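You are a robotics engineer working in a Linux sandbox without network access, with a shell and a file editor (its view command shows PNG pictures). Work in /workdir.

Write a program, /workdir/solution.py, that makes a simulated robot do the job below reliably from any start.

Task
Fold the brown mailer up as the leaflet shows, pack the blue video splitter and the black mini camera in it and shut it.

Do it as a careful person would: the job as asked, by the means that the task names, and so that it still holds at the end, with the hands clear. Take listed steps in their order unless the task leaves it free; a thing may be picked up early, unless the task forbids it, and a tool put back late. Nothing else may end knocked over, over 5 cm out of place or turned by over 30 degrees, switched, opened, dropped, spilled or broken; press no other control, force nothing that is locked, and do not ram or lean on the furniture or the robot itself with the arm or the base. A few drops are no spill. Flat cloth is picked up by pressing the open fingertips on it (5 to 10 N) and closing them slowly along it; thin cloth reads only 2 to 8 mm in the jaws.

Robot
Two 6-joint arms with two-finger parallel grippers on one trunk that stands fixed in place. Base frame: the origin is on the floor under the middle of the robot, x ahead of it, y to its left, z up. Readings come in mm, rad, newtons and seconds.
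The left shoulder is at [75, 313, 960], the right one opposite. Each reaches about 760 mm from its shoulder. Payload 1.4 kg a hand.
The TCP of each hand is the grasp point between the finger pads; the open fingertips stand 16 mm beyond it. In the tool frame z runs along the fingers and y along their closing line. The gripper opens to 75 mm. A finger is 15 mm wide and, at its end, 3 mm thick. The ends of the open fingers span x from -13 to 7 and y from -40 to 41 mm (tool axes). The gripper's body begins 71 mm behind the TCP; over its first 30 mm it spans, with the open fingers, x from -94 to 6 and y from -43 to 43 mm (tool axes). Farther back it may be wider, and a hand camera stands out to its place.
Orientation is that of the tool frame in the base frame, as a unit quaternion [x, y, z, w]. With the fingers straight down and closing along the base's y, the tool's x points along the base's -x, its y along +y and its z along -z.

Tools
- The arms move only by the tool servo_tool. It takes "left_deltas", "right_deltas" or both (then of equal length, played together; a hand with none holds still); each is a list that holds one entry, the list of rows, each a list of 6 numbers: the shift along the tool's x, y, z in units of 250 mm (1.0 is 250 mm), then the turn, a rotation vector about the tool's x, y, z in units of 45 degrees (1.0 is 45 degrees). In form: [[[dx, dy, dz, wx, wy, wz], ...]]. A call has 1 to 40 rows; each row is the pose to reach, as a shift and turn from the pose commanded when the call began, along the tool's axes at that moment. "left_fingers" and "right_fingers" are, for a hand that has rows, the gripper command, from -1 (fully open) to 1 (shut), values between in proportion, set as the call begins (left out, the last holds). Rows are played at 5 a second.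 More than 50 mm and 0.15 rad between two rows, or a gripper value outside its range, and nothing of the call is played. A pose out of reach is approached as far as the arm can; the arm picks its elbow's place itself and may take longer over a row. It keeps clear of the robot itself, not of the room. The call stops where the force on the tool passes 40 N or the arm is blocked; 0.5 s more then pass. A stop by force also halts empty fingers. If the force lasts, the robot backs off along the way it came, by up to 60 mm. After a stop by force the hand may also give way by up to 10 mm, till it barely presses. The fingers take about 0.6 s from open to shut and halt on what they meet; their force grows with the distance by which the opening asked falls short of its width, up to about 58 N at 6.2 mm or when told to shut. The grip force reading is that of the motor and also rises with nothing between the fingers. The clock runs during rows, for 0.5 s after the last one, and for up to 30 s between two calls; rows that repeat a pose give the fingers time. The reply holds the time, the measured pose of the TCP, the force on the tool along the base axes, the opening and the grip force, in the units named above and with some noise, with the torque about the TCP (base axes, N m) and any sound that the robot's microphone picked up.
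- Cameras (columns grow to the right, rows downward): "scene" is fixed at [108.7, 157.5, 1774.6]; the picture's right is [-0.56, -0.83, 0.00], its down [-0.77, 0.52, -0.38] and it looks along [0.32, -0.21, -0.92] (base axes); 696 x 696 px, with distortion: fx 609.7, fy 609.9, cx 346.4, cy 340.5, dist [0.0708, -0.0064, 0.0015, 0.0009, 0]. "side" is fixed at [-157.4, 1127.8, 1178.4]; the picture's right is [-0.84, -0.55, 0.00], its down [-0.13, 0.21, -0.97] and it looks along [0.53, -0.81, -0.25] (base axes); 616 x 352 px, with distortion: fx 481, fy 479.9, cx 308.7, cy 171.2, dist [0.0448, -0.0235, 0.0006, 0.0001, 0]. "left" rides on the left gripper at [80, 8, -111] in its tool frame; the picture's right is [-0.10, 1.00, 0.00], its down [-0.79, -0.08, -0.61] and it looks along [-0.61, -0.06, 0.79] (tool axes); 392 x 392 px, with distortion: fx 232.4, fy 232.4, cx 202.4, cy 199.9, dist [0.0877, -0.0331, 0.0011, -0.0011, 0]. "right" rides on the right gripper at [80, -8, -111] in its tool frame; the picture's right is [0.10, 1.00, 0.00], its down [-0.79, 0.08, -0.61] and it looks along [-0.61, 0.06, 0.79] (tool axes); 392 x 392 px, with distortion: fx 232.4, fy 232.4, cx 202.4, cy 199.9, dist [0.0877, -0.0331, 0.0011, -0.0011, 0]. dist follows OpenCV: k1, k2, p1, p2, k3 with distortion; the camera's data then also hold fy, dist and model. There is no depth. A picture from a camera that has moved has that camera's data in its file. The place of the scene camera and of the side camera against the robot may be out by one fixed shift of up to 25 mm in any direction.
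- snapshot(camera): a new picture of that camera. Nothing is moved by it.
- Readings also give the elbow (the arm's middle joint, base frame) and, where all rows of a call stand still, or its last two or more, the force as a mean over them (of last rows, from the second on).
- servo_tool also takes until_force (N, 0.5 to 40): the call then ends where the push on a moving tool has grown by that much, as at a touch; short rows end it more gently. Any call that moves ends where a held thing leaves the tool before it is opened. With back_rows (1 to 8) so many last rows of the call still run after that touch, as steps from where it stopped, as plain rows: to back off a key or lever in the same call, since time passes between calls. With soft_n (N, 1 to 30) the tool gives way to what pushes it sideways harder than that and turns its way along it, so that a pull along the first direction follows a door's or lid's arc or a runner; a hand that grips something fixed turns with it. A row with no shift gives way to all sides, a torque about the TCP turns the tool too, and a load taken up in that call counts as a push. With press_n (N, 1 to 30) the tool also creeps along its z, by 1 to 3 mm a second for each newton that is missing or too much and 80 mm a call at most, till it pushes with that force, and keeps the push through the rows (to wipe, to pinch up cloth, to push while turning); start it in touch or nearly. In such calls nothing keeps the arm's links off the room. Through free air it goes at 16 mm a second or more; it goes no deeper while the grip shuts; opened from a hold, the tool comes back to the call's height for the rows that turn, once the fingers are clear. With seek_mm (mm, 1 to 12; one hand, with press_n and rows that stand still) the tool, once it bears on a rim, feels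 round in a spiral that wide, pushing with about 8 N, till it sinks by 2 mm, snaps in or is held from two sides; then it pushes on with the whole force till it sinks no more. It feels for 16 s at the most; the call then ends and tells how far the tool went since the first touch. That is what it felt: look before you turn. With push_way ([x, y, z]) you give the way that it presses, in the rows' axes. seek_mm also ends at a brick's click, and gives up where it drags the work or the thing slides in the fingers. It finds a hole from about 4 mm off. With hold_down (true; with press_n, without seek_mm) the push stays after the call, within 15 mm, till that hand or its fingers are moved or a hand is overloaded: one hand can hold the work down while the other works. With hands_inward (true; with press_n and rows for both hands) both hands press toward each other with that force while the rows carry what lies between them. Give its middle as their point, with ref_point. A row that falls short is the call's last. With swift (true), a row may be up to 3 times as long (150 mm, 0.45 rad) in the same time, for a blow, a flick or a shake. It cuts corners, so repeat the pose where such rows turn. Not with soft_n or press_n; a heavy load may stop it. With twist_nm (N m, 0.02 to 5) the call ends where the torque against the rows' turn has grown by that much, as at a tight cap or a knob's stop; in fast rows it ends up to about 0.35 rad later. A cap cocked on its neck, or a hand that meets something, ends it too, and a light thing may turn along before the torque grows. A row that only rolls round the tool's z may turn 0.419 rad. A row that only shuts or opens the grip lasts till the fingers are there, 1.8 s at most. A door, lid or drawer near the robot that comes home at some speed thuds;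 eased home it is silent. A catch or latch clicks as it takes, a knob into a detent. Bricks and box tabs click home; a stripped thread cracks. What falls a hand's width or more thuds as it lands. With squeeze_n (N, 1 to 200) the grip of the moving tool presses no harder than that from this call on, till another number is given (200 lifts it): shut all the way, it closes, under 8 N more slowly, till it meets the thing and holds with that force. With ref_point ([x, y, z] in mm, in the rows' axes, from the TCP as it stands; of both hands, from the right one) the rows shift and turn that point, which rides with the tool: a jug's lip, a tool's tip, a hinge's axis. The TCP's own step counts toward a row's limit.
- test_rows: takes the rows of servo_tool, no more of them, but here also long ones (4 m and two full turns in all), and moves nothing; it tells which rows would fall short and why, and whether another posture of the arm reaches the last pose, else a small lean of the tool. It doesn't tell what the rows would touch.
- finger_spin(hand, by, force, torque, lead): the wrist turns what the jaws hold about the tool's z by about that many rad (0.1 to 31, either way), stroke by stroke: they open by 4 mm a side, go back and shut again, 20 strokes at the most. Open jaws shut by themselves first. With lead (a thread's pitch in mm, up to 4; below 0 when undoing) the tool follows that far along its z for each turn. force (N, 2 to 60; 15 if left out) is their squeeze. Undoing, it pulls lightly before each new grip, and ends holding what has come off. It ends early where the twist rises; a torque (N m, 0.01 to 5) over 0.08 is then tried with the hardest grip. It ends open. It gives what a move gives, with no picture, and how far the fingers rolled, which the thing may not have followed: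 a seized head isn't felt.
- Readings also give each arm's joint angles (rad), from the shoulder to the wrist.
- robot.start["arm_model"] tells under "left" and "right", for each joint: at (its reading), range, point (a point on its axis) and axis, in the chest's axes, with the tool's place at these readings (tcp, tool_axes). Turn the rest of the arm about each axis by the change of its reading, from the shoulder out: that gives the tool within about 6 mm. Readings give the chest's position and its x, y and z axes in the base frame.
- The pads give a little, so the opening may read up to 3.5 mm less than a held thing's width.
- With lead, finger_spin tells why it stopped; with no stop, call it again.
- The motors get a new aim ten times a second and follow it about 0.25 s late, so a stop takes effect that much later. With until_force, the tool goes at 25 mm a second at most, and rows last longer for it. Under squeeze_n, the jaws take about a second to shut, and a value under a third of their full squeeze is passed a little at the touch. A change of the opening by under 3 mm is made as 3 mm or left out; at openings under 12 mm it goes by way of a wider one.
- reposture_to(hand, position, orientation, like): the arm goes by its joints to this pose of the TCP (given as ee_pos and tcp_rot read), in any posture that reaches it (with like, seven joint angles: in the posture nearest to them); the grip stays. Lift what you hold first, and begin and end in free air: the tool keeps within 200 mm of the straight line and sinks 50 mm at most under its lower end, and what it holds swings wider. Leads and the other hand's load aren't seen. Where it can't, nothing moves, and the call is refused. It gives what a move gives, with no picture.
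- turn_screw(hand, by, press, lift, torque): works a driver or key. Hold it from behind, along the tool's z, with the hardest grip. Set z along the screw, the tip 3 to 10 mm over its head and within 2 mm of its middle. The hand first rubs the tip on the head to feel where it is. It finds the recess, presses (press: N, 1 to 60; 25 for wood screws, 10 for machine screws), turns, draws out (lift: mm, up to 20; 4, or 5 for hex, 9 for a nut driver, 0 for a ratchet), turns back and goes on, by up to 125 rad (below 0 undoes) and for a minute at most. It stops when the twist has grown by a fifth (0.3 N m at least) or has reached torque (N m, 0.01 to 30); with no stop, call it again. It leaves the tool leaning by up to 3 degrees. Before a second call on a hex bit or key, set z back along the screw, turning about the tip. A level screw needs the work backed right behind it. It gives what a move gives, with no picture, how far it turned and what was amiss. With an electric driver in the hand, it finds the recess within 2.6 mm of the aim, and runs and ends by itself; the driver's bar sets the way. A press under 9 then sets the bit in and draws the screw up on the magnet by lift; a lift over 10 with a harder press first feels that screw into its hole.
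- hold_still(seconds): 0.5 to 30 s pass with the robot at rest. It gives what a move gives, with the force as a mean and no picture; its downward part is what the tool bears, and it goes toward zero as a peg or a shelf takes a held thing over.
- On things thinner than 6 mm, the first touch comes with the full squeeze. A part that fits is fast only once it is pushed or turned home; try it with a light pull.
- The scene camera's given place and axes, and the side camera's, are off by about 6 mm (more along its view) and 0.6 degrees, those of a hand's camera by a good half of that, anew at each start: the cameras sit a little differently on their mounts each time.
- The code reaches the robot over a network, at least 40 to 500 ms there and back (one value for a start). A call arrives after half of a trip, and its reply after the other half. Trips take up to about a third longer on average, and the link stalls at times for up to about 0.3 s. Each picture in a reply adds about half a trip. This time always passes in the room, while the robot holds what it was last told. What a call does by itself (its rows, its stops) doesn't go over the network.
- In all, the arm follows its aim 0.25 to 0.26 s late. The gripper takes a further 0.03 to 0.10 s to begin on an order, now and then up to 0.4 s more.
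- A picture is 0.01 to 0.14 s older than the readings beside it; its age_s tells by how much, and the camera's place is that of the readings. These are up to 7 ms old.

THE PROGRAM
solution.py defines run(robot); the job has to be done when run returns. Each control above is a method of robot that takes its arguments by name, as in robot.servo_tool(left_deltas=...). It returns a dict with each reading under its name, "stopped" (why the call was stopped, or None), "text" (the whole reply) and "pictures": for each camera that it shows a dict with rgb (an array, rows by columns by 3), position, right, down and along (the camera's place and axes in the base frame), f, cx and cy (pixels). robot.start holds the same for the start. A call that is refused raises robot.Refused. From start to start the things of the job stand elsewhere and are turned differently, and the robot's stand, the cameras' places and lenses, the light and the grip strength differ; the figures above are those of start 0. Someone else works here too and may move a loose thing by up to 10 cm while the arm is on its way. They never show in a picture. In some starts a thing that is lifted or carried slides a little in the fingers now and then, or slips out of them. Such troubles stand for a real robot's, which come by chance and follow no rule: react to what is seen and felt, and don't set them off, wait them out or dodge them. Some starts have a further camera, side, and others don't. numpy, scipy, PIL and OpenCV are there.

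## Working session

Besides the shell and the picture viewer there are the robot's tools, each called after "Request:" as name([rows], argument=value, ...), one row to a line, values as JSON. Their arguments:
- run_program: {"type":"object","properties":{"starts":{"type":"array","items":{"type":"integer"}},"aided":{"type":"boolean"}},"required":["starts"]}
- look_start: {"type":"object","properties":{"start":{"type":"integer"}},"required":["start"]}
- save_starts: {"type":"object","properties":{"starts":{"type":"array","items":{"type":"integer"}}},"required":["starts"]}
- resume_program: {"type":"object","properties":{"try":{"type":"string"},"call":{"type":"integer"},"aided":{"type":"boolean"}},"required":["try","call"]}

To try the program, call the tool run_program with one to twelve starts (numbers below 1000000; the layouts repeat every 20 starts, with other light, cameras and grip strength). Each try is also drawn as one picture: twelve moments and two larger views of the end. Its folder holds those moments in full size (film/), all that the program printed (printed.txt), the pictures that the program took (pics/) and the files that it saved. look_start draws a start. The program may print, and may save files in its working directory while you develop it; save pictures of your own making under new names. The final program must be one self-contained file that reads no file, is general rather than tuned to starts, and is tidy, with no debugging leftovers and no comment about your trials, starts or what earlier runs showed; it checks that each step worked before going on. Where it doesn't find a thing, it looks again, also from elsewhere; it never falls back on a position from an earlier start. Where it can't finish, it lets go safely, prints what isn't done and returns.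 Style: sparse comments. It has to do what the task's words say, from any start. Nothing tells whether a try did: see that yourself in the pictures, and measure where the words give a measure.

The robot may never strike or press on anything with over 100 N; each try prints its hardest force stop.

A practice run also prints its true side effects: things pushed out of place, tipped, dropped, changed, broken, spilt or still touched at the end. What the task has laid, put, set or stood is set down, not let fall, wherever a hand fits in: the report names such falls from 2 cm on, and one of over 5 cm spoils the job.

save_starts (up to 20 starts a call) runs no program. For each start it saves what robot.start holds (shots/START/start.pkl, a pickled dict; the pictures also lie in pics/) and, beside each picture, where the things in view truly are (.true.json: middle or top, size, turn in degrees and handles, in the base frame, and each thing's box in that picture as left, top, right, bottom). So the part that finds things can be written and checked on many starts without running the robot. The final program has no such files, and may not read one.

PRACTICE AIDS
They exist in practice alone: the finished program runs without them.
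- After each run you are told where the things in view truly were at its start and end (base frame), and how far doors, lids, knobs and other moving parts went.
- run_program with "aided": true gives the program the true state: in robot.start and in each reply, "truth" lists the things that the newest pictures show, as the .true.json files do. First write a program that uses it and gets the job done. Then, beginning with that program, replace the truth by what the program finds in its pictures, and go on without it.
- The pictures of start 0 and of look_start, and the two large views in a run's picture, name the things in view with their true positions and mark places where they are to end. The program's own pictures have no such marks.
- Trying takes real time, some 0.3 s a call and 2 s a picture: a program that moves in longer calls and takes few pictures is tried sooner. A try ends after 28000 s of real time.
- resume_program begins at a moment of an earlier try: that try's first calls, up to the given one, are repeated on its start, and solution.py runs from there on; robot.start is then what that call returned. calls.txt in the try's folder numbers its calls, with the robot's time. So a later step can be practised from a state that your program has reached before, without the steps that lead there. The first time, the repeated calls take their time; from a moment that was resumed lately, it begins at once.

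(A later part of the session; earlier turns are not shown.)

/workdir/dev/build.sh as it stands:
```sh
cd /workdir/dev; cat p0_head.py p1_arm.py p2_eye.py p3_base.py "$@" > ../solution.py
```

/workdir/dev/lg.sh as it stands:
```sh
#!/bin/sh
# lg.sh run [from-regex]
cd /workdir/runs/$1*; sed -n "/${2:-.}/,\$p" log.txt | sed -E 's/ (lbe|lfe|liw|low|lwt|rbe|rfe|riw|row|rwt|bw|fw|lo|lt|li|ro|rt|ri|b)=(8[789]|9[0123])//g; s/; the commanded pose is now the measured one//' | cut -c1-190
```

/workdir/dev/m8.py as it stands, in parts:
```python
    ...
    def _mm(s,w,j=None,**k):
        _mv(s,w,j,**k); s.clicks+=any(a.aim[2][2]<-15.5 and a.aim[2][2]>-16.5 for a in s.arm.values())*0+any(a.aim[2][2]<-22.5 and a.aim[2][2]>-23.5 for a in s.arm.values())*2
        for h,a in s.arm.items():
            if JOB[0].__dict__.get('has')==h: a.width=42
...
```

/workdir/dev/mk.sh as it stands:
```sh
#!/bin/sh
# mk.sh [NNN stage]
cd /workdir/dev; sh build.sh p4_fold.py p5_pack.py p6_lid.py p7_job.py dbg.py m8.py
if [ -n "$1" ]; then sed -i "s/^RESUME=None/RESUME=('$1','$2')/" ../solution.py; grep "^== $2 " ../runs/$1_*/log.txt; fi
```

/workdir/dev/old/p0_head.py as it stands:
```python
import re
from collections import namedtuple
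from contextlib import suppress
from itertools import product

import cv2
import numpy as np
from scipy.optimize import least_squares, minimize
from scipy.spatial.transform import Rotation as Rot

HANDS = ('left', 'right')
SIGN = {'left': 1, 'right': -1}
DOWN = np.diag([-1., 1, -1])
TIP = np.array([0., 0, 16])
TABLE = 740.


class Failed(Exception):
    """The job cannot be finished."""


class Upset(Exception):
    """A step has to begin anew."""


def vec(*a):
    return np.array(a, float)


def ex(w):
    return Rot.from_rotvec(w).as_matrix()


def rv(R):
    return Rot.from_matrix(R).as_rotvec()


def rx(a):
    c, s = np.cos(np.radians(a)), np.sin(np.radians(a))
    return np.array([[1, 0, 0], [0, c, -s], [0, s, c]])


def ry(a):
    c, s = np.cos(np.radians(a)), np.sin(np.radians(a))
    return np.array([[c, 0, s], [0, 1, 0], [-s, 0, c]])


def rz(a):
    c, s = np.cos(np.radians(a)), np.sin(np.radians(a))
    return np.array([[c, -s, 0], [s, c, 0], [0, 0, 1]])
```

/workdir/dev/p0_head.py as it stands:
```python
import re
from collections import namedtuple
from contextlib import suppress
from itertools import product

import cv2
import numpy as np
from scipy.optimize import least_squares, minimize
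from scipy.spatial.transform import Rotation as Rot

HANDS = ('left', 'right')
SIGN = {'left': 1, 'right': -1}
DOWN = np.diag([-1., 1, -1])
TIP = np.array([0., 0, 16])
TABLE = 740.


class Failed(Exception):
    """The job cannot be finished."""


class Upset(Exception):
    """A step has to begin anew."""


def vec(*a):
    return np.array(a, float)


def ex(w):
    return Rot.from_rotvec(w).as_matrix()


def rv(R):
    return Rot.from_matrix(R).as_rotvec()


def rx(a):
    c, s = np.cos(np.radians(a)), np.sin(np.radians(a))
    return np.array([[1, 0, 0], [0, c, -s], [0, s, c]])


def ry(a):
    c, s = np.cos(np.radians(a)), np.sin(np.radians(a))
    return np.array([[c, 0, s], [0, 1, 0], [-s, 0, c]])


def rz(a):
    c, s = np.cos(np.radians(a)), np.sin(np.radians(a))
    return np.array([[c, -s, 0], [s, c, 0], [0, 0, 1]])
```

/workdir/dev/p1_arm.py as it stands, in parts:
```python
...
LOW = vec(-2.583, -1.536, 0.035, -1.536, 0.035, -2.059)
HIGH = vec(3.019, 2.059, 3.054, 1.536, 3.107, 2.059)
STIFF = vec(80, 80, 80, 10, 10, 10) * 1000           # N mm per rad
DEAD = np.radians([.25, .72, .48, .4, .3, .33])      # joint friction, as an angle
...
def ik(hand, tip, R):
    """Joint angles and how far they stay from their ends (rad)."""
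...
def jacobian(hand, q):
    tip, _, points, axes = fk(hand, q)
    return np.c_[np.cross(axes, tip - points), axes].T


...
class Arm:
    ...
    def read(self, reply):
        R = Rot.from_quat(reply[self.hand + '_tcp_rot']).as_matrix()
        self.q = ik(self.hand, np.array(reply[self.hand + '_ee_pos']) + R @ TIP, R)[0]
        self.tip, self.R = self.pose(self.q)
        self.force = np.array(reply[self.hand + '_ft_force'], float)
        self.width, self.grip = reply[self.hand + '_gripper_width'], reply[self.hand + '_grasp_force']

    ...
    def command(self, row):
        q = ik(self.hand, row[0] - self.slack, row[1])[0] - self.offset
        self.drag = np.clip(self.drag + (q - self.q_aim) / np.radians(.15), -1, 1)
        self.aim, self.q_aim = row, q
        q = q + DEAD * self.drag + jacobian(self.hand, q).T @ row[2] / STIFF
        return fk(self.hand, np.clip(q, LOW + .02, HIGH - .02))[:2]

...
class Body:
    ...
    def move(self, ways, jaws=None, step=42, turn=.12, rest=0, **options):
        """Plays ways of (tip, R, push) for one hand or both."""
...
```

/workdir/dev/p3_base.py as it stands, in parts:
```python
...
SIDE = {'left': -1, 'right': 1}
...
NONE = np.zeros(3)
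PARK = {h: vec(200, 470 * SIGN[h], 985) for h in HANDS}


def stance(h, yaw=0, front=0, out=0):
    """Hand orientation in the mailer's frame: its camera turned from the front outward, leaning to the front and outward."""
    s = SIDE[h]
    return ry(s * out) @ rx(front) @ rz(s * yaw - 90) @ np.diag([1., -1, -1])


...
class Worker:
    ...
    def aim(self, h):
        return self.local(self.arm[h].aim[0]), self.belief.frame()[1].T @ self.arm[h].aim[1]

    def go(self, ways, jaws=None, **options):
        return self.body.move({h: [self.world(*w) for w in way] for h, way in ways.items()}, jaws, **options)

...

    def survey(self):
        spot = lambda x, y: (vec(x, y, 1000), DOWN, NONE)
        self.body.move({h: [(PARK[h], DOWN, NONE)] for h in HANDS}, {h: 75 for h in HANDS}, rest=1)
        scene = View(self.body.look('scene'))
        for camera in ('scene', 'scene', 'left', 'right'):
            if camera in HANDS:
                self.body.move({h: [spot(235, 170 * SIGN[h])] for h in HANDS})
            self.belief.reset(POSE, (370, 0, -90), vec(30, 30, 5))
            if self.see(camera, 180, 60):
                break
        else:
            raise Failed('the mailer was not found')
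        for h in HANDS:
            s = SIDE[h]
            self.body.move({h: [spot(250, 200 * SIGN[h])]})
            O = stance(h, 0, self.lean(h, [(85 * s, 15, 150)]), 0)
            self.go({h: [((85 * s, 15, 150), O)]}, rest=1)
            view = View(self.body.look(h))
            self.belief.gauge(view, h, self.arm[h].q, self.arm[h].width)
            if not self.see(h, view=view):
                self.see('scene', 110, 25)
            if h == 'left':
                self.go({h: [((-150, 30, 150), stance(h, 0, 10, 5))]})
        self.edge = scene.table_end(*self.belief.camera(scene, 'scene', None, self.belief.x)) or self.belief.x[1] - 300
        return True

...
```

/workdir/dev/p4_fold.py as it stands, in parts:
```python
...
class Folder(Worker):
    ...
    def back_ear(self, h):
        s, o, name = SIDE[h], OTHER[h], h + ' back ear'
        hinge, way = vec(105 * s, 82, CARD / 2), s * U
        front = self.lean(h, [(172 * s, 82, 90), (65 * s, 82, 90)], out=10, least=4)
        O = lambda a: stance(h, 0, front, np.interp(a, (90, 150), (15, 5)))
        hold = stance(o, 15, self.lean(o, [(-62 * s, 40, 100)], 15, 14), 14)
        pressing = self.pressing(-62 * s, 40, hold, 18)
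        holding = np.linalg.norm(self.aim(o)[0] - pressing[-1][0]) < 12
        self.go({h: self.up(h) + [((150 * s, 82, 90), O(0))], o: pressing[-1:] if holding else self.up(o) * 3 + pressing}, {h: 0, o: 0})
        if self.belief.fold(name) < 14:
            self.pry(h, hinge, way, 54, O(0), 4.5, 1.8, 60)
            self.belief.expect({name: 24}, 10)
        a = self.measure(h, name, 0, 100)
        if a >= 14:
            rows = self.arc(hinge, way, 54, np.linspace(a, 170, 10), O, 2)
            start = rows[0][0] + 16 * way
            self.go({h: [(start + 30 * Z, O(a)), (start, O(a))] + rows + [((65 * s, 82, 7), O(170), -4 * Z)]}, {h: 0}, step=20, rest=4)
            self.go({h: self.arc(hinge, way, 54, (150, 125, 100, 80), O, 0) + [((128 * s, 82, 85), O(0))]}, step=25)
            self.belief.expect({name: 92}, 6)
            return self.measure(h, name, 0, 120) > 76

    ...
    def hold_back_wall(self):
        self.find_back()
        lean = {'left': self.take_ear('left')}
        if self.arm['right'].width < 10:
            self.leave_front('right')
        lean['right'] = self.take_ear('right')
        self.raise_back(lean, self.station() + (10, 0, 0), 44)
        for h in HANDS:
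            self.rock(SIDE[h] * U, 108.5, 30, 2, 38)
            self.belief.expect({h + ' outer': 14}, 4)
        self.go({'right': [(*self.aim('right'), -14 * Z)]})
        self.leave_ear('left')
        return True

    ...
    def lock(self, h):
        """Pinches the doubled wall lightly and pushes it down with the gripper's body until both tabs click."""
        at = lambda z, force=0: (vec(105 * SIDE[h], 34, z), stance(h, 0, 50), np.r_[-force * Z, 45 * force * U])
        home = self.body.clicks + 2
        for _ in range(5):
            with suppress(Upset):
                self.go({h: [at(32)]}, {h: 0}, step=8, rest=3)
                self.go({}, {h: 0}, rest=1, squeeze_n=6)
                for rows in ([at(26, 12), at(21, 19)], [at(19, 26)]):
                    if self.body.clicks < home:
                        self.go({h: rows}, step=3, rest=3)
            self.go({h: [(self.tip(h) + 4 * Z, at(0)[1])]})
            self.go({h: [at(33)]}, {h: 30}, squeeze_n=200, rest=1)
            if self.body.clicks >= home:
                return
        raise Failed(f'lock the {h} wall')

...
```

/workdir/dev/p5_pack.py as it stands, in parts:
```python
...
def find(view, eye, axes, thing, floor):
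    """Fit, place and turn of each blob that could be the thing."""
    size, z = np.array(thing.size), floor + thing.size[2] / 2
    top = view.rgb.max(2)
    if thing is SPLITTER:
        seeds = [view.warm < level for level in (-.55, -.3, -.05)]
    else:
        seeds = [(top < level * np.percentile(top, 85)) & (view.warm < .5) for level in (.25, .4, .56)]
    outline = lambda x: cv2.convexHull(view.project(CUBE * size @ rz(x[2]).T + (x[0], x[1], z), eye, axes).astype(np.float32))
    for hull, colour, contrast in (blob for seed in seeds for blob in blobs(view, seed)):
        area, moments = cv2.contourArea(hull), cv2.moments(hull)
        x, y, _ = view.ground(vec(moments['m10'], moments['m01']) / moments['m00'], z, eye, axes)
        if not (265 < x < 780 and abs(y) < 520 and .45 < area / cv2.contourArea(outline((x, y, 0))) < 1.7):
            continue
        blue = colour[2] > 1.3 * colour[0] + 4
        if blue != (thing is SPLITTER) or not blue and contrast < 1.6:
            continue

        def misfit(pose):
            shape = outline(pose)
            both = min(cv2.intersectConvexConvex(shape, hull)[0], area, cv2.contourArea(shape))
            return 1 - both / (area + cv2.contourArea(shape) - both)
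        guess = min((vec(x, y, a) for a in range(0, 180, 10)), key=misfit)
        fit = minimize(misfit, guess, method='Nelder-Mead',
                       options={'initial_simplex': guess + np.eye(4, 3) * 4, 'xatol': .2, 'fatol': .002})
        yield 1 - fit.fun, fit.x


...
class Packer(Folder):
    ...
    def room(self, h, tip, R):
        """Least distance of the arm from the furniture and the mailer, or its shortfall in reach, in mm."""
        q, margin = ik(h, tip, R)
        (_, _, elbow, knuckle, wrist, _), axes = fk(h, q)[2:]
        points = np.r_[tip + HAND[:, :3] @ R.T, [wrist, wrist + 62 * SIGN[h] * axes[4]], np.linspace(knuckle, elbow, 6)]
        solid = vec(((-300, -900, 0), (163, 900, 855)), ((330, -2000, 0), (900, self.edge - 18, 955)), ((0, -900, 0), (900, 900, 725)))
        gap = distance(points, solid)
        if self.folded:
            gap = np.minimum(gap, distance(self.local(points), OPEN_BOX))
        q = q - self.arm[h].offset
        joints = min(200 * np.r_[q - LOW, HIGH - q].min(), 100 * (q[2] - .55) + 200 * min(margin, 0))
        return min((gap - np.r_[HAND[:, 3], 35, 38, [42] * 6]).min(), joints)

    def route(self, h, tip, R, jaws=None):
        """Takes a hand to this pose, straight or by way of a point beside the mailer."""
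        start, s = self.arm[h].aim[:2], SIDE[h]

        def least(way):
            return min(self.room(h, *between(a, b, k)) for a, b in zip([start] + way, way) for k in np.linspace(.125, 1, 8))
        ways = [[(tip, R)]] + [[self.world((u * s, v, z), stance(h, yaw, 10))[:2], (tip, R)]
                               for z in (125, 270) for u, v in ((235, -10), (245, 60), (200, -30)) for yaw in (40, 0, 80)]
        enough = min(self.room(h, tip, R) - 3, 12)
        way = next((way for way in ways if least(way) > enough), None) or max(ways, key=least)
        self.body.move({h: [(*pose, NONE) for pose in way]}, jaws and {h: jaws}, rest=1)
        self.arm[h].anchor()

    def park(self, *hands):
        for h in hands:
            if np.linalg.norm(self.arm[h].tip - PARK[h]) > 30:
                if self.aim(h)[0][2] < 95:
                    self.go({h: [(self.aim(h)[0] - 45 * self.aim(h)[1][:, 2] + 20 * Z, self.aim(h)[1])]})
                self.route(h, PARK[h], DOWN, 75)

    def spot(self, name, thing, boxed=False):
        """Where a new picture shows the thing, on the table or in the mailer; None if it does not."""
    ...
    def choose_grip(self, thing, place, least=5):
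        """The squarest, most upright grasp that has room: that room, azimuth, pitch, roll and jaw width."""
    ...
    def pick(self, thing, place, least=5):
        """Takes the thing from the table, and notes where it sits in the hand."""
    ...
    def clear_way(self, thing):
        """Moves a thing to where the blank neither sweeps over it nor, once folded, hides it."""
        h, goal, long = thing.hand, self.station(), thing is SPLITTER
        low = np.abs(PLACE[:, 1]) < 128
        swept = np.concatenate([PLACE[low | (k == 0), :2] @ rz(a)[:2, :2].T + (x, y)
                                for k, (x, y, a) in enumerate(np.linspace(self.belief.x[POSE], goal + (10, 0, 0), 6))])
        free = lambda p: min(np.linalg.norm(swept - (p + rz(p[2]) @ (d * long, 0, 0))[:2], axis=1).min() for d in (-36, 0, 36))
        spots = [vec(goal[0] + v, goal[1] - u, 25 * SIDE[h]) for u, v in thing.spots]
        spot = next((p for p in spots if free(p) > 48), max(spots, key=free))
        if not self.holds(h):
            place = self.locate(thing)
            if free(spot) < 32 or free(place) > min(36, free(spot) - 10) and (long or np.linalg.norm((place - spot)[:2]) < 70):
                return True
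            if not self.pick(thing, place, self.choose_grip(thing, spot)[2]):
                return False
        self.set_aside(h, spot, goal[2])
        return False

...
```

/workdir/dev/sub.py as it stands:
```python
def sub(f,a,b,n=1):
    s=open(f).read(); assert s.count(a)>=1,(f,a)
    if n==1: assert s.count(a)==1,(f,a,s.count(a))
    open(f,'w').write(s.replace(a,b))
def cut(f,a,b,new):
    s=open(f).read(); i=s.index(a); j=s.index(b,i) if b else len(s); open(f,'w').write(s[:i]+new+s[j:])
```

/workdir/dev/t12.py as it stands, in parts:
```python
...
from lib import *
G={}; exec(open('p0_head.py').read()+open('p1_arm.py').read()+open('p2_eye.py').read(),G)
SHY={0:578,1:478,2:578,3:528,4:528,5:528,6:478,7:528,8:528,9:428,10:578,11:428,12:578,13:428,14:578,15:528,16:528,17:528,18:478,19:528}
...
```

```bash
cd /workdir/dev; python3 - <<'E'
from sub import *
sub('p4_fold.py','''                for rows in ([at(26, 12), at(21, 19)], [at(19, 26)]):
                    if self.body.clicks < home:
                        self.go({h: rows}, step=3, rest=3)
''','''                for rows in ([at(26, 12), at(21, 19)], [at(19, 26)]):
                    self.go({h: rows}, step=3, rest=3)
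''')
sub('p4_fold.py',"(*self.aim('right'), -14 * Z)","(*self.aim('right'), -12 * Z)")
sub('p4_fold.py',"        holding = np.linalg.norm(self.aim(o)[0]","        self.unpark(*HANDS)\n        holding = np.linalg.norm(self.aim(o)[0]")
sub('p1_arm.py',"np.clip(q, LOW + .02, HIGH - .02)","np.clip(q, LOW + .07, HIGH - .07)")
sub('p3_base.py',"PARK = {h: vec(200, 470 * SIGN[h], 985) for h in HANDS}\n","PARK = {h: vec(200, 470 * SIGN[h], 985) for h in HANDS}\nREADY = {h: vec(250, 200 * SIGN[h], 1000) for h in HANDS}\n")
sub('p3_base.py',"    def survey(self):\n        spot = lambda x, y: (vec(x, y, 1000), DOWN, NONE)\n",'''    def unpark(self, *hands):
        parked = [h for h in hands if np.linalg.norm(self.arm[h].tip - PARK[h]) < 30]
        if parked:
            self.body.move({h: [(READY[h], DOWN, NONE)] for h in parked})

    def survey(self):
''')
sub('p3_base.py',"self.body.move({h: [spot(235, 170 * SIGN[h])] for h in HANDS})","self.unpark(*HANDS)")
sub('p3_base.py',"self.body.move({h: [spot(250, 200 * SIGN[h])]})","self.unpark(h)")
sub('p5_pack.py',"((330, -2000, 0), (900, self.edge - 18, 955))","((325, -2000, 0), (900, self.edge - 12, 962))")
sub('p5_pack.py',"joints = min(200 * np.r_[q - LOW, HIGH - q].min(),","joints = min(200 * np.r_[q - LOW, HIGH - q].min() - 10,")
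sub('p5_pack.py',"        start, s = self.arm[h].aim[:2], SIDE[h]\n","        self.unpark(h)\n        start, s = self.arm[h].aim[:2], SIDE[h]\n")
sub('p5_pack.py',"np.linspace(.125, 1, 8))\n        ways","np.linspace(.08, 1, 12))\n        ways")
sub('p5_pack.py',"                self.route(h, PARK[h], DOWN, 75)\n","                self.route(h, READY[h], DOWN, 75)\n                self.body.move({h: [(PARK[h], DOWN, NONE)]}, rest=1)\n")
sub('p5_pack.py',"for level in (.25, .4, .56)]","for level in (.25, .29, .34, .4, .48, .56)]")
sub('m8.py',"s.clicks+=any(a.aim[2][2]<-15.5 and a.aim[2][2]>-16.5 for a in s.arm.values())*0+any(a.aim[2][2]<-22.5 and a.aim[2][2]>-23.5 for a in s.arm.values())*2","s.clicks+=any(-26.5<a.aim[2][2]<-25.5 for a in s.arm.values())*2")
E
sh mk.sh; python3 dry.py $(seq 0 19) 2>&1 | grep -vE "grip|packed and shut" | tail -70; cat ft.py | head -30; python3 ft.py 032_start217 250 c
```

```text
   lock:9 left platform 8
start 0 time 541 calls 243
start 1 time 511 calls 231
   lock:9 left platform 8
start 2 time 534 calls 243
   lock:9 left platform 12
start 3 time 481 calls 219
   lock:9 left platform 12
start 4 time 523 calls 238
   lock:9 left platform 12
start 5 time 508 calls 231
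start 6 time 534 calls 243
   lock:9 left platform 12
start 7 time 513 calls 231
   lock:9 left platform 12
start 8 time 508 calls 231
start 9 time 513 calls 234
   route:11 right margin 0.01 row 3 [0.25, 1.38, 0.3, 1.21, 1.52, -0.18] [589.0, -164.0, 799.0]
   put:13 right margin 0.00 row 4 [0.25, 1.38, 0.25, 1.26, 1.52, -0.18] [587.0, -165.0, 810.0]
   park:4 right margin 0.00 row 1 [0.25, 1.24, 0.25, 1.39, 1.52, -0.19] [575.0, -170.0, 885.0]
   lock:9 left platform 8
start 10 time 510 calls 231
start 11 time 538 calls 246
   lock:9 left platform 8
start 12 time 509 calls 231
start 13 time 517 calls 234
   lock:9 left platform 8
start 14 time 510 calls 231
   lock:9 left platform 12
start 15 time 484 calls 219
   lock:9 left platform 12
start 16 time 508 calls 231
   lock:9 left platform 12
start 17 time 539 calls 243
start 18 time 507 calls 231
   lock:9 left platform 12
start 19 time 512 calls 231
import json,numpy as np,cv2,pickle,sys,re,glob
for f in ('p0_head','p1_arm','p2_eye','p3_base','p4_fold','p5_pack'): exec(open(f+'.py').read())
def cases(run):
    R=pickle.load(open(run+'/log.pkl','rb')); snaps=[e for e in R if e['call']=='snapshot']
    pics=sorted(p for p in glob.glob(run+'/pics/*.png') if not p.split('/')[-1].startswith('000'))
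    L=open(run+'/log.txt').read().split('\n')
    # pair snapshots with pictures by position
    out=[]
    for p in pics:
        n=int(p.split('/')[-1][:3]); out.append((n,p))
    return R,snaps,out
if __name__=='__main__':
    run='/workdir/runs/'+sys.argv[1]; R,snaps,out=cases(run)
    print(len(snaps),len(out))
    k=[n for n,_ in out].index(int(sys.argv[2])); e=snaps[k]; p=out[k][1]; name=e['args']['camera']
    j=json.load(open(p[:-4]+'.json')); j['rgb']=cv2.imread(p)[...,::-1]; view=View(j)
    b=Belief(); b.x,b.P,b.mount=e['belief']
    prev=[r for r in R if r['n']<e['n'] and name+'_ee_pos' in r['r']]
    q=Arm(name,prev[-1]['r']).q if name in HANDS else None
    eye,axes=b.camera(view,name,q,b.x); thing=CAMERA if sys.argv[3]=='c' else SPLITTER
    print(list(find(view,eye,axes,thing,TABLE)))
    top=view.rgb.max(2); ims=[]
    for level in (.25,.4,.56):
        seed=(top<level*np.percentile(top,85))&(view.warm<.5); im=j['rgb'][...,::-1].copy(); im[seed]=im[seed]//2+(0,0,100)
        im=cv2.resize(im,None,fx=3,fy=3)
        for hull,c,con in blobs(view,seed): cv2.polylines(im,[(hull*3+1).astype(np.int32)],True,(0,255,0),1); print(level,c,con,cv2.contourArea(hull))
        ims.append(im[150:750,300:900])
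    cv2.imwrite('/tmp/a.png',np.hstack(ims)); print(np.percentile(top,85),view.warm[130:150,185:195].mean())
61 61
[(np.float64(0.7269242867352358), array([528.24931757, 275.68419279,  59.98344312])), (np.float64(0.7770184321856671), array([527.72906344, 276.36505721,  66.1207088 ])), (np.float64(0.9054287068673924), array([519.90662931, 279.94963225,  65.15521655]))]
0.25 [40.81299  36.645393 29.633549] 3.343818 681.4400109862909
0.25 [35.980453 33.55516  30.386578] 2.038235 1804.440802154597
0.25 [26.32238  23.899996 20.648048] 2.6393104 489.10009765625
0.4 [50.36352  47.03344  40.441917] 1.7829155 5147.341352996882
0.4 [66.277695 58.277332 44.8091  ] 1.2141515 689.5202500152518
0.4 [43.051517 58.71688  40.92672 ] 4.147888 2266.240377221089
0.56 [43.203644 58.825333 41.02703 ] 3.8177962 2248.040386650544
184.56387 0.13168387
```

```bash
cd /workdir/dev; python3 dry.py $(seq 0 19) 2>&1 | grep -E "grip|start" | awk '/start/{print; next}{printf "%s | ",$0}' | sed 's/ *grip the video splitter/ S/g; s/ *grip the mini camera/ C/g'
```

```text
 C 575,345,-25 -> 17,245,10,0,75 | C 640,245,-14 -> 25,166,25,0,75 | S 595,-160,25 -> 15,205,15,-12,64 | S 634,-148,117 -> 16,117,30,18,64 | S 595,-160,205 -> 15,205,15,-12,64 | C 575,345,155 -> 17,245,10,0,75 | start 0 time 541 calls 243
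 C 575,268,-25 -> 15,65,5,0,75 | C 642,243,-34 -> 35,146,30,0,75 | S 596,-238,-26 -> 17,154,15,0,75 | C 575,268,155 -> 15,425,5,0,75 | start 1 time 511 calls 231
 C 525,322,-25 -> 38,155,5,0,75 | C 500,337,-38 -> 38,142,5,0,75 | S 570,-128,25 -> 22,205,15,0,75 | S 457,-160,-155 -> 15,-169,15,0,75 | S 570,-128,205 -> 22,205,15,0,75 | C 525,322,155 -> 26,155,5,0,75 | start 2 time 534 calls 243
 S 595,-207,-154 -> 17,-168,15,0,75 | C 574,293,-54 -> 23,126,10,0,75 | start 3 time 481 calls 219
 C 530,307,-25 -> 38,155,5,0,75 | C 668,292,23 -> 34,203,35,0,75 | S 674,-166,27 -> 18,207,35,-6,64 | C 530,307,155 -> 38,155,5,0,75 | start 4 time 523 calls 238
 C 550,290,-25 -> 28,155,5,0,75 | C 640,243,33 -> 27,213,30,0,75 | S 594,-208,28 -> 15,194,15,0,75 | C 550,290,155 -> 28,155,5,0,75 | start 5 time 508 calls 231
 C 550,251,-25 -> 24,155,5,0,75 | C 497,252,-82 -> 38,-82,5,0,75 | S 570,-205,25 -> 23,205,10,0,75 | S 462,-241,16 -> 35,196,10,0,75 | S 570,-205,205 -> 23,205,10,0,75 | C 550,251,155 -> 24,155,5,0,75 | start 6 time 534 calls 243
 S 595,-198,25 -> 17,205,15,-6,64 | S 528,-193,146 -> 19,146,20,0,75 | S 595,-198,205 -> 17,205,15,-6,64 | C 570,252,-87 -> 16,-87,5,0,75 | start 7 time 513 calls 231
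 C 525,284,-25 -> 38,155,5,0,75 | C 561,218,52 -> 30,232,10,0,75 | S 575,-218,172 -> 17,172,15,-6,64 | C 525,284,155 -> 26,155,5,0,75 | start 8 time 508 calls 231
 C 525,207,-25 -> 38,65,5,0,75 | C 437,182,137 -> 38,137,5,0,75 | S 556,-280,-16 -> 18,164,5,0,75 | C 525,207,155 -> 26,155,5,0,75 | start 9 time 513 calls 234
 S 595,-160,25 -> 15,205,15,-12,64 | S 498,-166,-2 -> 14,178,15,0,75 | S 595,-160,205 -> 15,205,15,-12,64 | C 539,335,-146 -> 38,124,5,0,75 | start 10 time 510 calls 231
 C 525,207,-25 -> 38,65,5,0,75 | C 403,159,109 -> 38,109,5,0,75 | S 570,-243,25 -> 30,205,10,0,75 | S 498,-282,-8 -> 38,172,10,0,75 | S 570,-243,205 -> 30,205,10,0,75 | C 525,207,155 -> 26,155,5,0,75 | start 11 time 538 calls 246
 C 525,322,-25 -> 38,155,5,0,75 | C 498,303,96 -> 38,96,5,0,75 | S 557,-145,21 -> 20,201,10,0,75 | C 525,322,155 -> 26,155,5,0,75 | start 12 time 509 calls 231
 C 525,207,-25 -> 38,65,5,0,75 | C 660,191,100 -> 34,190,35,0,75 | S 643,-294,-82 -> 22,98,20,18,64 | C 525,207,155 -> 26,155,5,0,75 | start 13 time 517 calls 234
 C 525,322,-25 -> 38,155,5,0,75 | C 486,288,45 -> 38,135,5,0,75 | S 620,-124,54 -> 13,206,25,0,75 | C 525,322,155 -> 26,155,5,0,75 | start 14 time 510 calls 231
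 S 534,-201,-43 -> 16,137,30,0,75 | C 622,301,-115 -> 17,155,20,0,75 | start 15 time 484 calls 219
 C 550,290,-25 -> 28,155,5,0,75 | C 607,178,2 -> 24,182,20,0,75 | S 544,-216,-139 -> 18,-153,5,-12,64 | C 550,290,155 -> 28,155,5,0,75 | start 16 time 508 calls 231
 C 525,284,-25 -> 38,155,5,0,75 | C 455,233,6 -> 38,96,5,0,75 | S 580,-183,25 -> 17,205,15,0,75 | S 632,-157,-105 -> 14,89,15,18,64 | S 580,-183,205 -> 17,205,15,0,75 | C 525,284,155 -> 26,155,5,0,75 | start 17 time 539 calls 243
 C 550,251,-25 -> 24,155,5,0,75 | C 626,153,52 -> 35,142,30,0,75 | S 589,-233,-14 -> 31,166,15,0,75 | C 550,251,155 -> 24,155,5,0,75 | start 18 time 507 calls 231
 S 595,-198,25 -> 17,205,15,-6,64 | S 599,-200,143 -> 17,143,25,0,75 | S 595,-198,205 -> 17,205,15,-6,64 | C 556,269,23 -> 27,113,5,0,75 | start 19 time 512 calls 231
```

```bash
cd /workdir/dev; python3 - <<'E'
from sub import *
sub('p5_pack.py',"            if not self.pick(thing, place, self.choose_grip(thing, spot)[2]):","            _, _, pitch, roll, _ = self.choose_grip(thing, spot)\n            if not self.pick(thing, place, min(pitch + abs(roll), 40)):")
E
sh mk.sh; python3 dry.py 0 7 10 19 2>&1 | grep -vE "packed and shut|platform"; sh mk.sh 032 tuckw
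```

```text
   grip the mini camera 575,345,-25 -> 17,245,10,0,75
   grip the mini camera 640,245,-14 -> 25,166,25,0,75
   grip the video splitter 595,-160,25 -> 15,205,15,-12,64
   grip the video splitter 634,-148,117 -> 20,117,32,18,64
   grip the video splitter 595,-160,205 -> 15,205,15,-12,64
   grip the mini camera 575,345,155 -> 17,245,10,0,75
start 0 time 541 calls 243
   grip the video splitter 595,-198,25 -> 17,205,15,-6,64
   grip the video splitter 528,-193,146 -> 20,146,21,0,75
   grip the video splitter 595,-198,205 -> 17,205,15,-6,64
   grip the mini camera 570,252,-87 -> 16,-87,5,0,75
start 7 time 513 calls 231
   grip the video splitter 595,-160,25 -> 15,205,15,-12,64
   grip the video splitter 498,-166,-2 -> 15,178,27,0,75
   grip the video splitter 595,-160,205 -> 15,205,15,-12,64
   grip the mini camera 539,335,-146 -> 38,124,5,0,75
start 10 time 511 calls 231
   grip the video splitter 595,-198,25 -> 17,205,15,-6,64
   grip the video splitter 599,-200,143 -> 18,143,26,0,75
   grip the video splitter 595,-198,205 -> 17,205,15,-6,64
   grip the mini camera 556,269,23 -> 27,113,5,0,75
start 19 time 512 calls 231
../runs/032_start204/log.txt:== tuckw call 272 wall 1019
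../runs/032_start206/log.txt:== tuckw call 266 wall 1169
../runs/032_start214/log.txt:== tuckw call 250 wall 1100
../runs/032_start219/log.txt:== tuckw call 248 wall 1023
```

Request:
resume_program(try="032_start219", call=248, aided=true)

```text
start 219: the program ran to its end; ended at 511 s after 38 calls; force stops 0; side effects: none; picture: runs/038_start219/film.png
truly, at the start (base frame, mm): brown mailer middle [388.0, 49.0, 741.0], turned -106.0 degrees; blue video splitter middle [599.0, -200.0, 750.0], turned 143.0 degrees; brown mailer inside top [392.0, 48.0, 743.0], turned -106.0 degrees; black mini camera middle [556.0, 269.0, 751.0], turned 23.0 degrees; folded work shorts middle [408.0, 528.0, 764.0], turned -89.0 degrees; folded work shorts middle [402.0, 519.0, 748.0], turned -91.0 degrees; top tool cabinet drawer middle [551.0, -650.0, 872.0], slid to 0.0 (shut 0.0, open 375.0); brown mailer right inner wall middle [329.0, -159.0, 741.0], turned to 0.0 degrees (shut 90.0, open 0.0); second tool cabinet drawer middle [551.0, -650.0, 779.0], slid to 0.0 (shut 0.0, open 375.0); brown mailer right wall top middle [339.0, -124.0, 741.0], turned to 0.0 degrees (shut 90.0, open 0.0); brown mailer left front ear middle [336.0, 201.0, 741.0], turned to -0.0 degrees (shut 90.0, open 0.0); brown mailer left inner wall middle [447.0, 258.0, 741.0], turned to 0.0 degrees (shut 90.0, open 0.0); brown mailer right outer wall middle [349.0, -88.0, 741.0], turned to -0.0 degrees (shut 90.0, open 0.0); brown mailer left wall top middle [437.0, 222.0, 741.0], turned to 0.0 degrees (shut 90.0, open 0.0); brown mailer right back ear middle [440.0, -102.0, 741.0], turned to 0.0 degrees (shut 90.0, open 0.0); third tool cabinet drawer middle [551.0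, -650.0, 685.0], slid to 0.0 (shut 0.0, open 375.0)
truly, at the end (base frame, mm): brown mailer middle [406.0, 62.0, 741.0], turned -90.0 degrees; blue video splitter middle [422.0, 37.0, 753.0], turned -89.0 degrees; brown mailer inside top [410.0, 62.0, 743.0], turned -90.0 degrees; black mini camera middle [422.0, 117.0, 754.0], turned 178.0 degrees; folded work shorts middle [408.0, 528.0, 764.0], turned -89.0 degrees; folded work shorts middle [402.0, 519.0, 748.0], turned -91.0 degrees; top tool cabinet drawer middle [551.0, -650.0, 872.0], slid to 0.0 (shut 0.0, open 375.0); brown mailer left wall top middle [406.0, 167.0, 810.0], turned to 78.4 degrees (shut 90.0, open 0.0); brown mailer left lid wing middle [401.0, 159.0, 817.0], turned to 88.5 degrees (shut 90.0, open 0.0); brown mailer left front ear middle [374.0, 167.0, 774.0], turned to 89.5 degrees (shut 90.0, open 0.0); brown mailer left outer wall middle [406.0, 170.0, 776.0], turned to 89.7 degrees (shut 90.0, open 0.0); brown mailer left inner wall middle [406.0, 163.0, 777.0], turned to 100.9 degrees (shut 90.0, open 0.0); second tool cabinet drawer middle [551.0, -650.0, 779.0], slid to 0.0 (shut 0.0, open 375.0)
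truly, parts that move: top tool cabinet drawer slides from 0 (shut) to 375 (open) mm: 0 at the start, 0 to 0 on the way, 0 at the end; brown mailer right inner wall turns from 90 (shut) to 0 (open) degrees: 0 at the start, 0 to 110.8 on the way, 90.9 at the end; second tool cabinet drawer slides from 0 (shut) to 375 (open) mm: 0 at the start, 0 to 0 on the way, 0 at the end; brown mailer right wall top turns from 90 (shut) to 0 (open) degrees: 0 at the start, -0.1 to 98.1 on the way, 88.5 at the end; brown mailer left front ear turns from 90 (shut) to 0 (open) degrees: -0 at the start, -71.3 to 172 on the way, 89.5 at the end; brown mailer left inner wall turns from 90 (shut) to 0 (open) degrees: 0 at the start, 0 to 110.9 on the way, 100.9 at the end; brown mailer right outer wall turns from 90 (shut) to 0 (open) degrees: -0 at the start, -0.1 to 90.4 on the way, 89.6 at the end; brown mailer left wall top turns from 90 (shut) to 0 (open) degrees: 0 at the start, 0 to 81 on the way, 78.4 at the end
Stopped at: shut the lid. Not done: shut the lid
```

```bash
cd /workdir/dev; sh lg.sh 038_start219
```

```text
== tuckw call 248 wall 913
tuck_wings:4 #249 439s L -122,59,215 e-1,0,-1 F-1,-4,-1 w68/0 l=-3 llw=51 lwt=78 rlw=52 tf=52 @404,64,-85
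tuck_wings:4 #250 442s R 123,59,216 e1,0,-1 F-0,1,-0 w68/0 l=-3 liw=101 llw=51 lwt=78 rlw=52 tf=52 @404,64,-85
tuck_wings:5 #251 444s L -122,57,166 e-1,-1,-0 F-0,1,1 w68/0 | R 123,58,160 e2,-0,-6 F-2,3,1 w68/0 l=-3 liw=101 llw=51 lwt=78 rlw=52 tf=52 @404,64,-85
tuck_wings:7 #252 445s L -89,58,163 e2,-1,-0 F-2,-2,-1 w68/0 | R 89,59,163 e-2,1,-1 F2,-4,-1 w68/1 l=-4 liw=101 llw=73 lwt=78 rlw=74 tf=52 @404,64,-85
tuck_wings:7 #253 447s L -68,53,154 e6,-4,-3 F-2,-1,1 w68/1 | R 69,55,158 e-6,-1,1 F2,-1,1 w68/0 l=-2 liw=101 llw=103 lwt=78 rlw=106 tf=52 @404,64,-85
tuck_wings:9 #254 449s L -68,20,139 e5,-7,-2 F-1,4,0 w68/1 | R 67,19,137 e-6,-9,-5 F-0,5,1 w68/1 l=15 liw=101 llw=102 lwt=78 rlw=104 tf=52 @401,64,-85
tuck_wings:9 #255 451s L -67,3,129 e5,-4,-0 F1,3,1 w68/1 | R 67,0,127 e-5,-6,-3 F1,3,1 w68/1 l=27 liw=101 llw=104 lwt=78 rlw=104 tf=52 @394,63,-85
tuck_wings:9 #256 452s L -67,-13,112 e4,1,1 F-1,1,3 w68/1 | R 68,-16,111 e-4,-1,-0 F0,1,-1 w68/1 l=43 liw=101 llw=103 lwt=78 rlw=103 tf=52 @391,63,-85
tuck_wings:14 #257 456s L -98,-30,83 e-0,1,-1 F-0,1,3 w68/1 | R 99,-31,81 e1,-0,-3 F0,-1,2 w68/1 liw=101 llw=89 lwt=78 rlw=89 @383,63,-84
tuck_wings:15 #258 459s L -130,-15,198 e2,-0,2 F-1,-0,-1 w68/0 | R 131,-16,194 e-1,-2,-2 F1,-2,-2 w68/0 l=40 liw=101 llw=88 lwt=78 rlw=88 tf=52 @383,63,-84
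  see scene OK 345 347 pose 379.2,55.1,-84.9 moved -22.9,-1.3,0.5 f=92 l=41 f=51 lw=87 lt=84 li=94 rw=87
  see left OK 114 124 pose 381.0,53.9,-85.8 moved 1.9,-1.2,-0.8 f=92 l=40 f=51 lw=90 lt=84 li=94 rw=87
  see left OK 113 126 pose 381.2,53.7,-85.8 moved 0.2,-0.2,-0.0 f=92 l=40 f=51 lw=90 lt=83 li=94 rw=87
  MEASURE left lid 40 true 40 lead 18.1
  see right OK 140 167 pose 383.3,56.2,-85.7 moved 2.1,2.5,0.0 f=92 l=39 f=52 lw=90 lt=83 li=94 rw=89 ro=96
  see right OK 141 168 pose 383.6,55.8,-85.7 moved 0.3,-0.4,0.1 f=92 l=39 f=52 lw=90 lt=83 li=94 rw=90 ro=97
  MEASURE right lid 39 true 40 lead 24.5
== shut call 261 wall 963
tuck_flap:3 #262 464s L -26,-53,179 e-1,-2,-3 F-1,-0,1 w52/0 | R 231,-42,147 e1,-2,-3 F-1,-0,0 w68/0 l=40 liw=101 llw=88 lwt=78 rlw=88 tf=52 @383,63,-84
  see left OK 86 134 pose 382.9,57.6,-85.2 moved -0.7,1.8,0.5 f=93 l=37 f=56 lw=92 lt=83 li=94 rw=89 ro=97
tuck_flap:6 #264 467s L -27,-16,136 e-2,2,-3 F-2,-3,1 w52/0 l=43 liw=101 llw=88 lwt=78 rlw=88 tf=81 @391,64,-87
tuck_flap:7 #265 469s L -27,-8,116 e-2,0,-4 F-2,-4,1 w52/1 l=53 liw=101 llw=88 lwt=78 rlw=88 tf=78 @406,62,-90
tuck_flap:13 #266 470s L -27,-19,105 e-2,-3,-4 F1,2,1 w52/0 l=61 liw=101 llw=89 lwt=78 rlw=88 tf=72 @406,62,-90
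tuck_flap:13 #267 471s L -27,-24,92 e-2,-1,-0 F1,3,-0 w52/0 l=68 liw=101 llw=89 lwt=78 rlw=89 tf=73 @406,62,-90
tuck_flap:13 #268 472s L -27,-26,79 e-2,-1,-1 F0,-1,3 w52/0 l=75 liw=101 llw=89 lwt=78 rlw=89 tf=74 @406,62,-90
tuck_flap:16 #269 474s L -30,-40,72 e-5,-8,-9 F-1,-1,2 w52/1 l=84 liw=101 llw=89 lwt=78 rlw=89 tf=54 @406,62,-90
tuck_flap:16 #270 476s L -30,-40,74 e-5,-3,-1 F-1,-4,8 w52/0 l=86 liw=101 llw=89 lwt=78 rlw=89 tf=45 @406,62,-90
tuck_flap:18 #271 477s L -25,-40,145 e-0,0,1 F-2,-0,-2 w52/0 l=59 liw=101 llw=88 lwt=78 rlw=88 tf=45 @406,62,-90
  see left BAD 66 233 pose 382.9,57.6,-85.2 moved 0.0,0.0,0.0 f=93 l=89 f=90 lw=89 lt=83 li=94 rw=89 ro=97
  see left BAD 69 228 pose 382.9,57.6,-85.2 moved 0.0,0.0,0.0 f=93 l=86 f=90 lw=89 lt=83 li=94 rw=89 ro=97
  see scene BAD 171 378 pose 382.9,57.6,-85.2 moved 0.0,0.0,0.0 f=93 l=86 f=90 lw=89 lt=83 li=94 rw=89 ro=97
  see scene BAD 196 401 pose 382.9,57.6,-85.2 moved 0.0,0.0,0.0 f=93 l=86 f=90 lw=89 lt=83 li=94 rw=89 ro=97
  see scene BAD 194 354 pose 382.9,57.6,-85.2 moved 0.0,0.0,0.0 f=93 l=89 f=90 lw=89 lt=83 li=94 rw=89 ro=97
  MEASURE scene lid 89 true 59 lead -2.6
  MEASURE left lid 89 true 59 lead -2.6
route:11 #275 485s L -150,-114,261 e3,6,1 F1,0,-1 w75/0 l=59 llw=88 lwt=78 rlw=88 tf=45 @406,62,-90
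park:6 #276 487s L -428,-147,246 e-1,0,1 F1,-2,-1 w75/0 l=59 llw=88 rlw=88 tf=45 @406,62,-90
route:11 #277 489s R 245,-157,262 e-1,-3,2 F1,0,-1 w75/0 l=59 lwt=78 rlw=88 tf=45 @406,62,-90
park:6 #278 491s R 513,-229,243 e3,-3,-2 F-2,-2,-1 w75/0 liw=101 llw=88 lwt=78 @406,62,-90
  see scene OK 331 459 pose 378.9,52.9,-90.5 moved -3.9,-4.7,-5.4 f=95 b=71 l=80 f=88 lw=89 lt=83 li=94 rw=89
  see scene OK 332 452 pose 377.9,52.9,-90.6 moved -1.1,0.0,-0.1 f=97 b=70 l=81 f=87 lw=89 lt=83 li=94 rw=89
  MEASURE scene lid 81 true nan lead -0.2
FAILED
== fail call 279 wall 1017
  UPSET ('left', 'right')
back_off:5 #280 493s L -416,-182,249 e1,-0,1 F1,-1,-1 w75/0 | R 529,-175,243 e1,-0,-0 F-0,0,1 w75/0 liw=101 llw=88 lwt=78 @406,62,-90
back_off:6 #281 494s L -431,-163,275 e-15,19,-3 F-1,0,-0 w75/0 | R 533,-168,270 e5,6,-3 F0,1,-1 w75/0 llw=88 lwt=78 @406,62,-90
back_off:7 #282 495s L -445,-149,295 e-28,33,-3 F1,-2,-2 w75/0 | R 546,-153,288 e19,22,-5 F-1,-2,-1 w75/0  @406,62,-90
route:11 #283 501s L -146,-127,261 e-0,2,1 F-0,0,-0 w75/0 l=59 liw=101 llw=88 lwt=78 rlw=88 tf=45 @406,62,-90
park:6 #284 503s L -418,-184,245 e-3,-1,-0 F1,-1,-2 w75/0 liw=101 llw=88 lwt=78 @406,62,-90
route:11 #285 509s R 254,-127,260 e-0,-2,0 F-0,1,-0 w75/0 l=59 lwt=78 rlw=88 tf=45 @406,62,-90
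park:6 #286 511s R 528,-171,240 e3,1,-5 F-1,-1,-1 w75/0 liw=101 llw=88 lwt=78 @406,62,-90
== end call 286 wall 1038
```

```bash
cd /workdir/dev; python3 -c "import numba" 2>&1; which gcc cc g++ tcc clang; nproc; python3 - <<'E'
import numpy as np
src=''.join(open(f'/workdir/dev/{f}').read() for f in ('p0_head.py','p1_arm.py','p2_eye.py','p3_base.py')); exec(src)
np.set_printoptions(precision=4,suppress=True)
T=rz(-87)
for lean in (-5,10,35):
  for y in (-15,100):
    q,m=ik('left',vec(385,y,740)+T@(-10,-15,125),T@rx(lean)@stance('left',90,0,14)); J=jacobian('left',q); J=np.kron(np.eye(2),T.T)@J
    C=(J/STIFF)@J.T; k=[1,2,3]; print(lean,y,round(m,2),C[np.ix_(k,k)].ravel(), 'dead',np.round(np.sqrt(((J[1:3]*DEAD)**2).sum(1)),1))
E
grep -h -o '"mass[^,]*' /workdir/shots/0/pics/*.true.json | head -3
```

```text
Traceback (most recent call last):
  File "<string>", line 1, in <module>
    import numba
ModuleNotFoundError: No module named 'numba'
2
-5 -15 0.48 [7.1356 0.7717 0.0255 0.7717 2.936  0.0046 0.0255 0.0046 0.0001] dead [2.8 5.6]
-5 100 0.57 [7.5982 0.8585 0.0287 0.8585 2.1707 0.0047 0.0287 0.0047 0.0001] dead [3.2 4.7]
10 -15 0.79 [6.5374 2.097  0.0235 2.097  3.4155 0.0102 0.0235 0.0102 0.0001] dead [2.7 5.7]
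10 100 0.88 [7.0422 2.4917 0.0269 2.4917 2.7216 0.0112 0.0269 0.0112 0.0001] dead [3.1 4.9]
35 -15 1.08 [4.2981 2.9195 0.0161 2.9195 4.8382 0.0156 0.0161 0.0156 0.0001] dead [2.3 5.8]
35 100 0.68 [4.4622 3.6504 0.019  3.6504 4.5472 0.018  0.019  0.018  0.0001] dead [2.6 5.1]which: no gcc in (/usr/local/sbin:/usr/local/bin:/usr/sbin:/usr/bin:/sbin:/bin)
which: no cc in (/usr/local/sbin:/usr/local/bin:/usr/sbin:/usr/bin:/sbin:/bin)
which: no g++ in (/usr/local/sbin:/usr/local/bin:/usr/sbin:/usr/bin:/sbin:/bin)
which: no tcc in (/usr/local/sbin:/usr/local/bin:/usr/sbin:/usr/bin:/sbin:/bin)
which: no clang in (/usr/local/sbin:/usr/local/bin:/usr/sbin:/usr/bin:/sbin:/bin)
```

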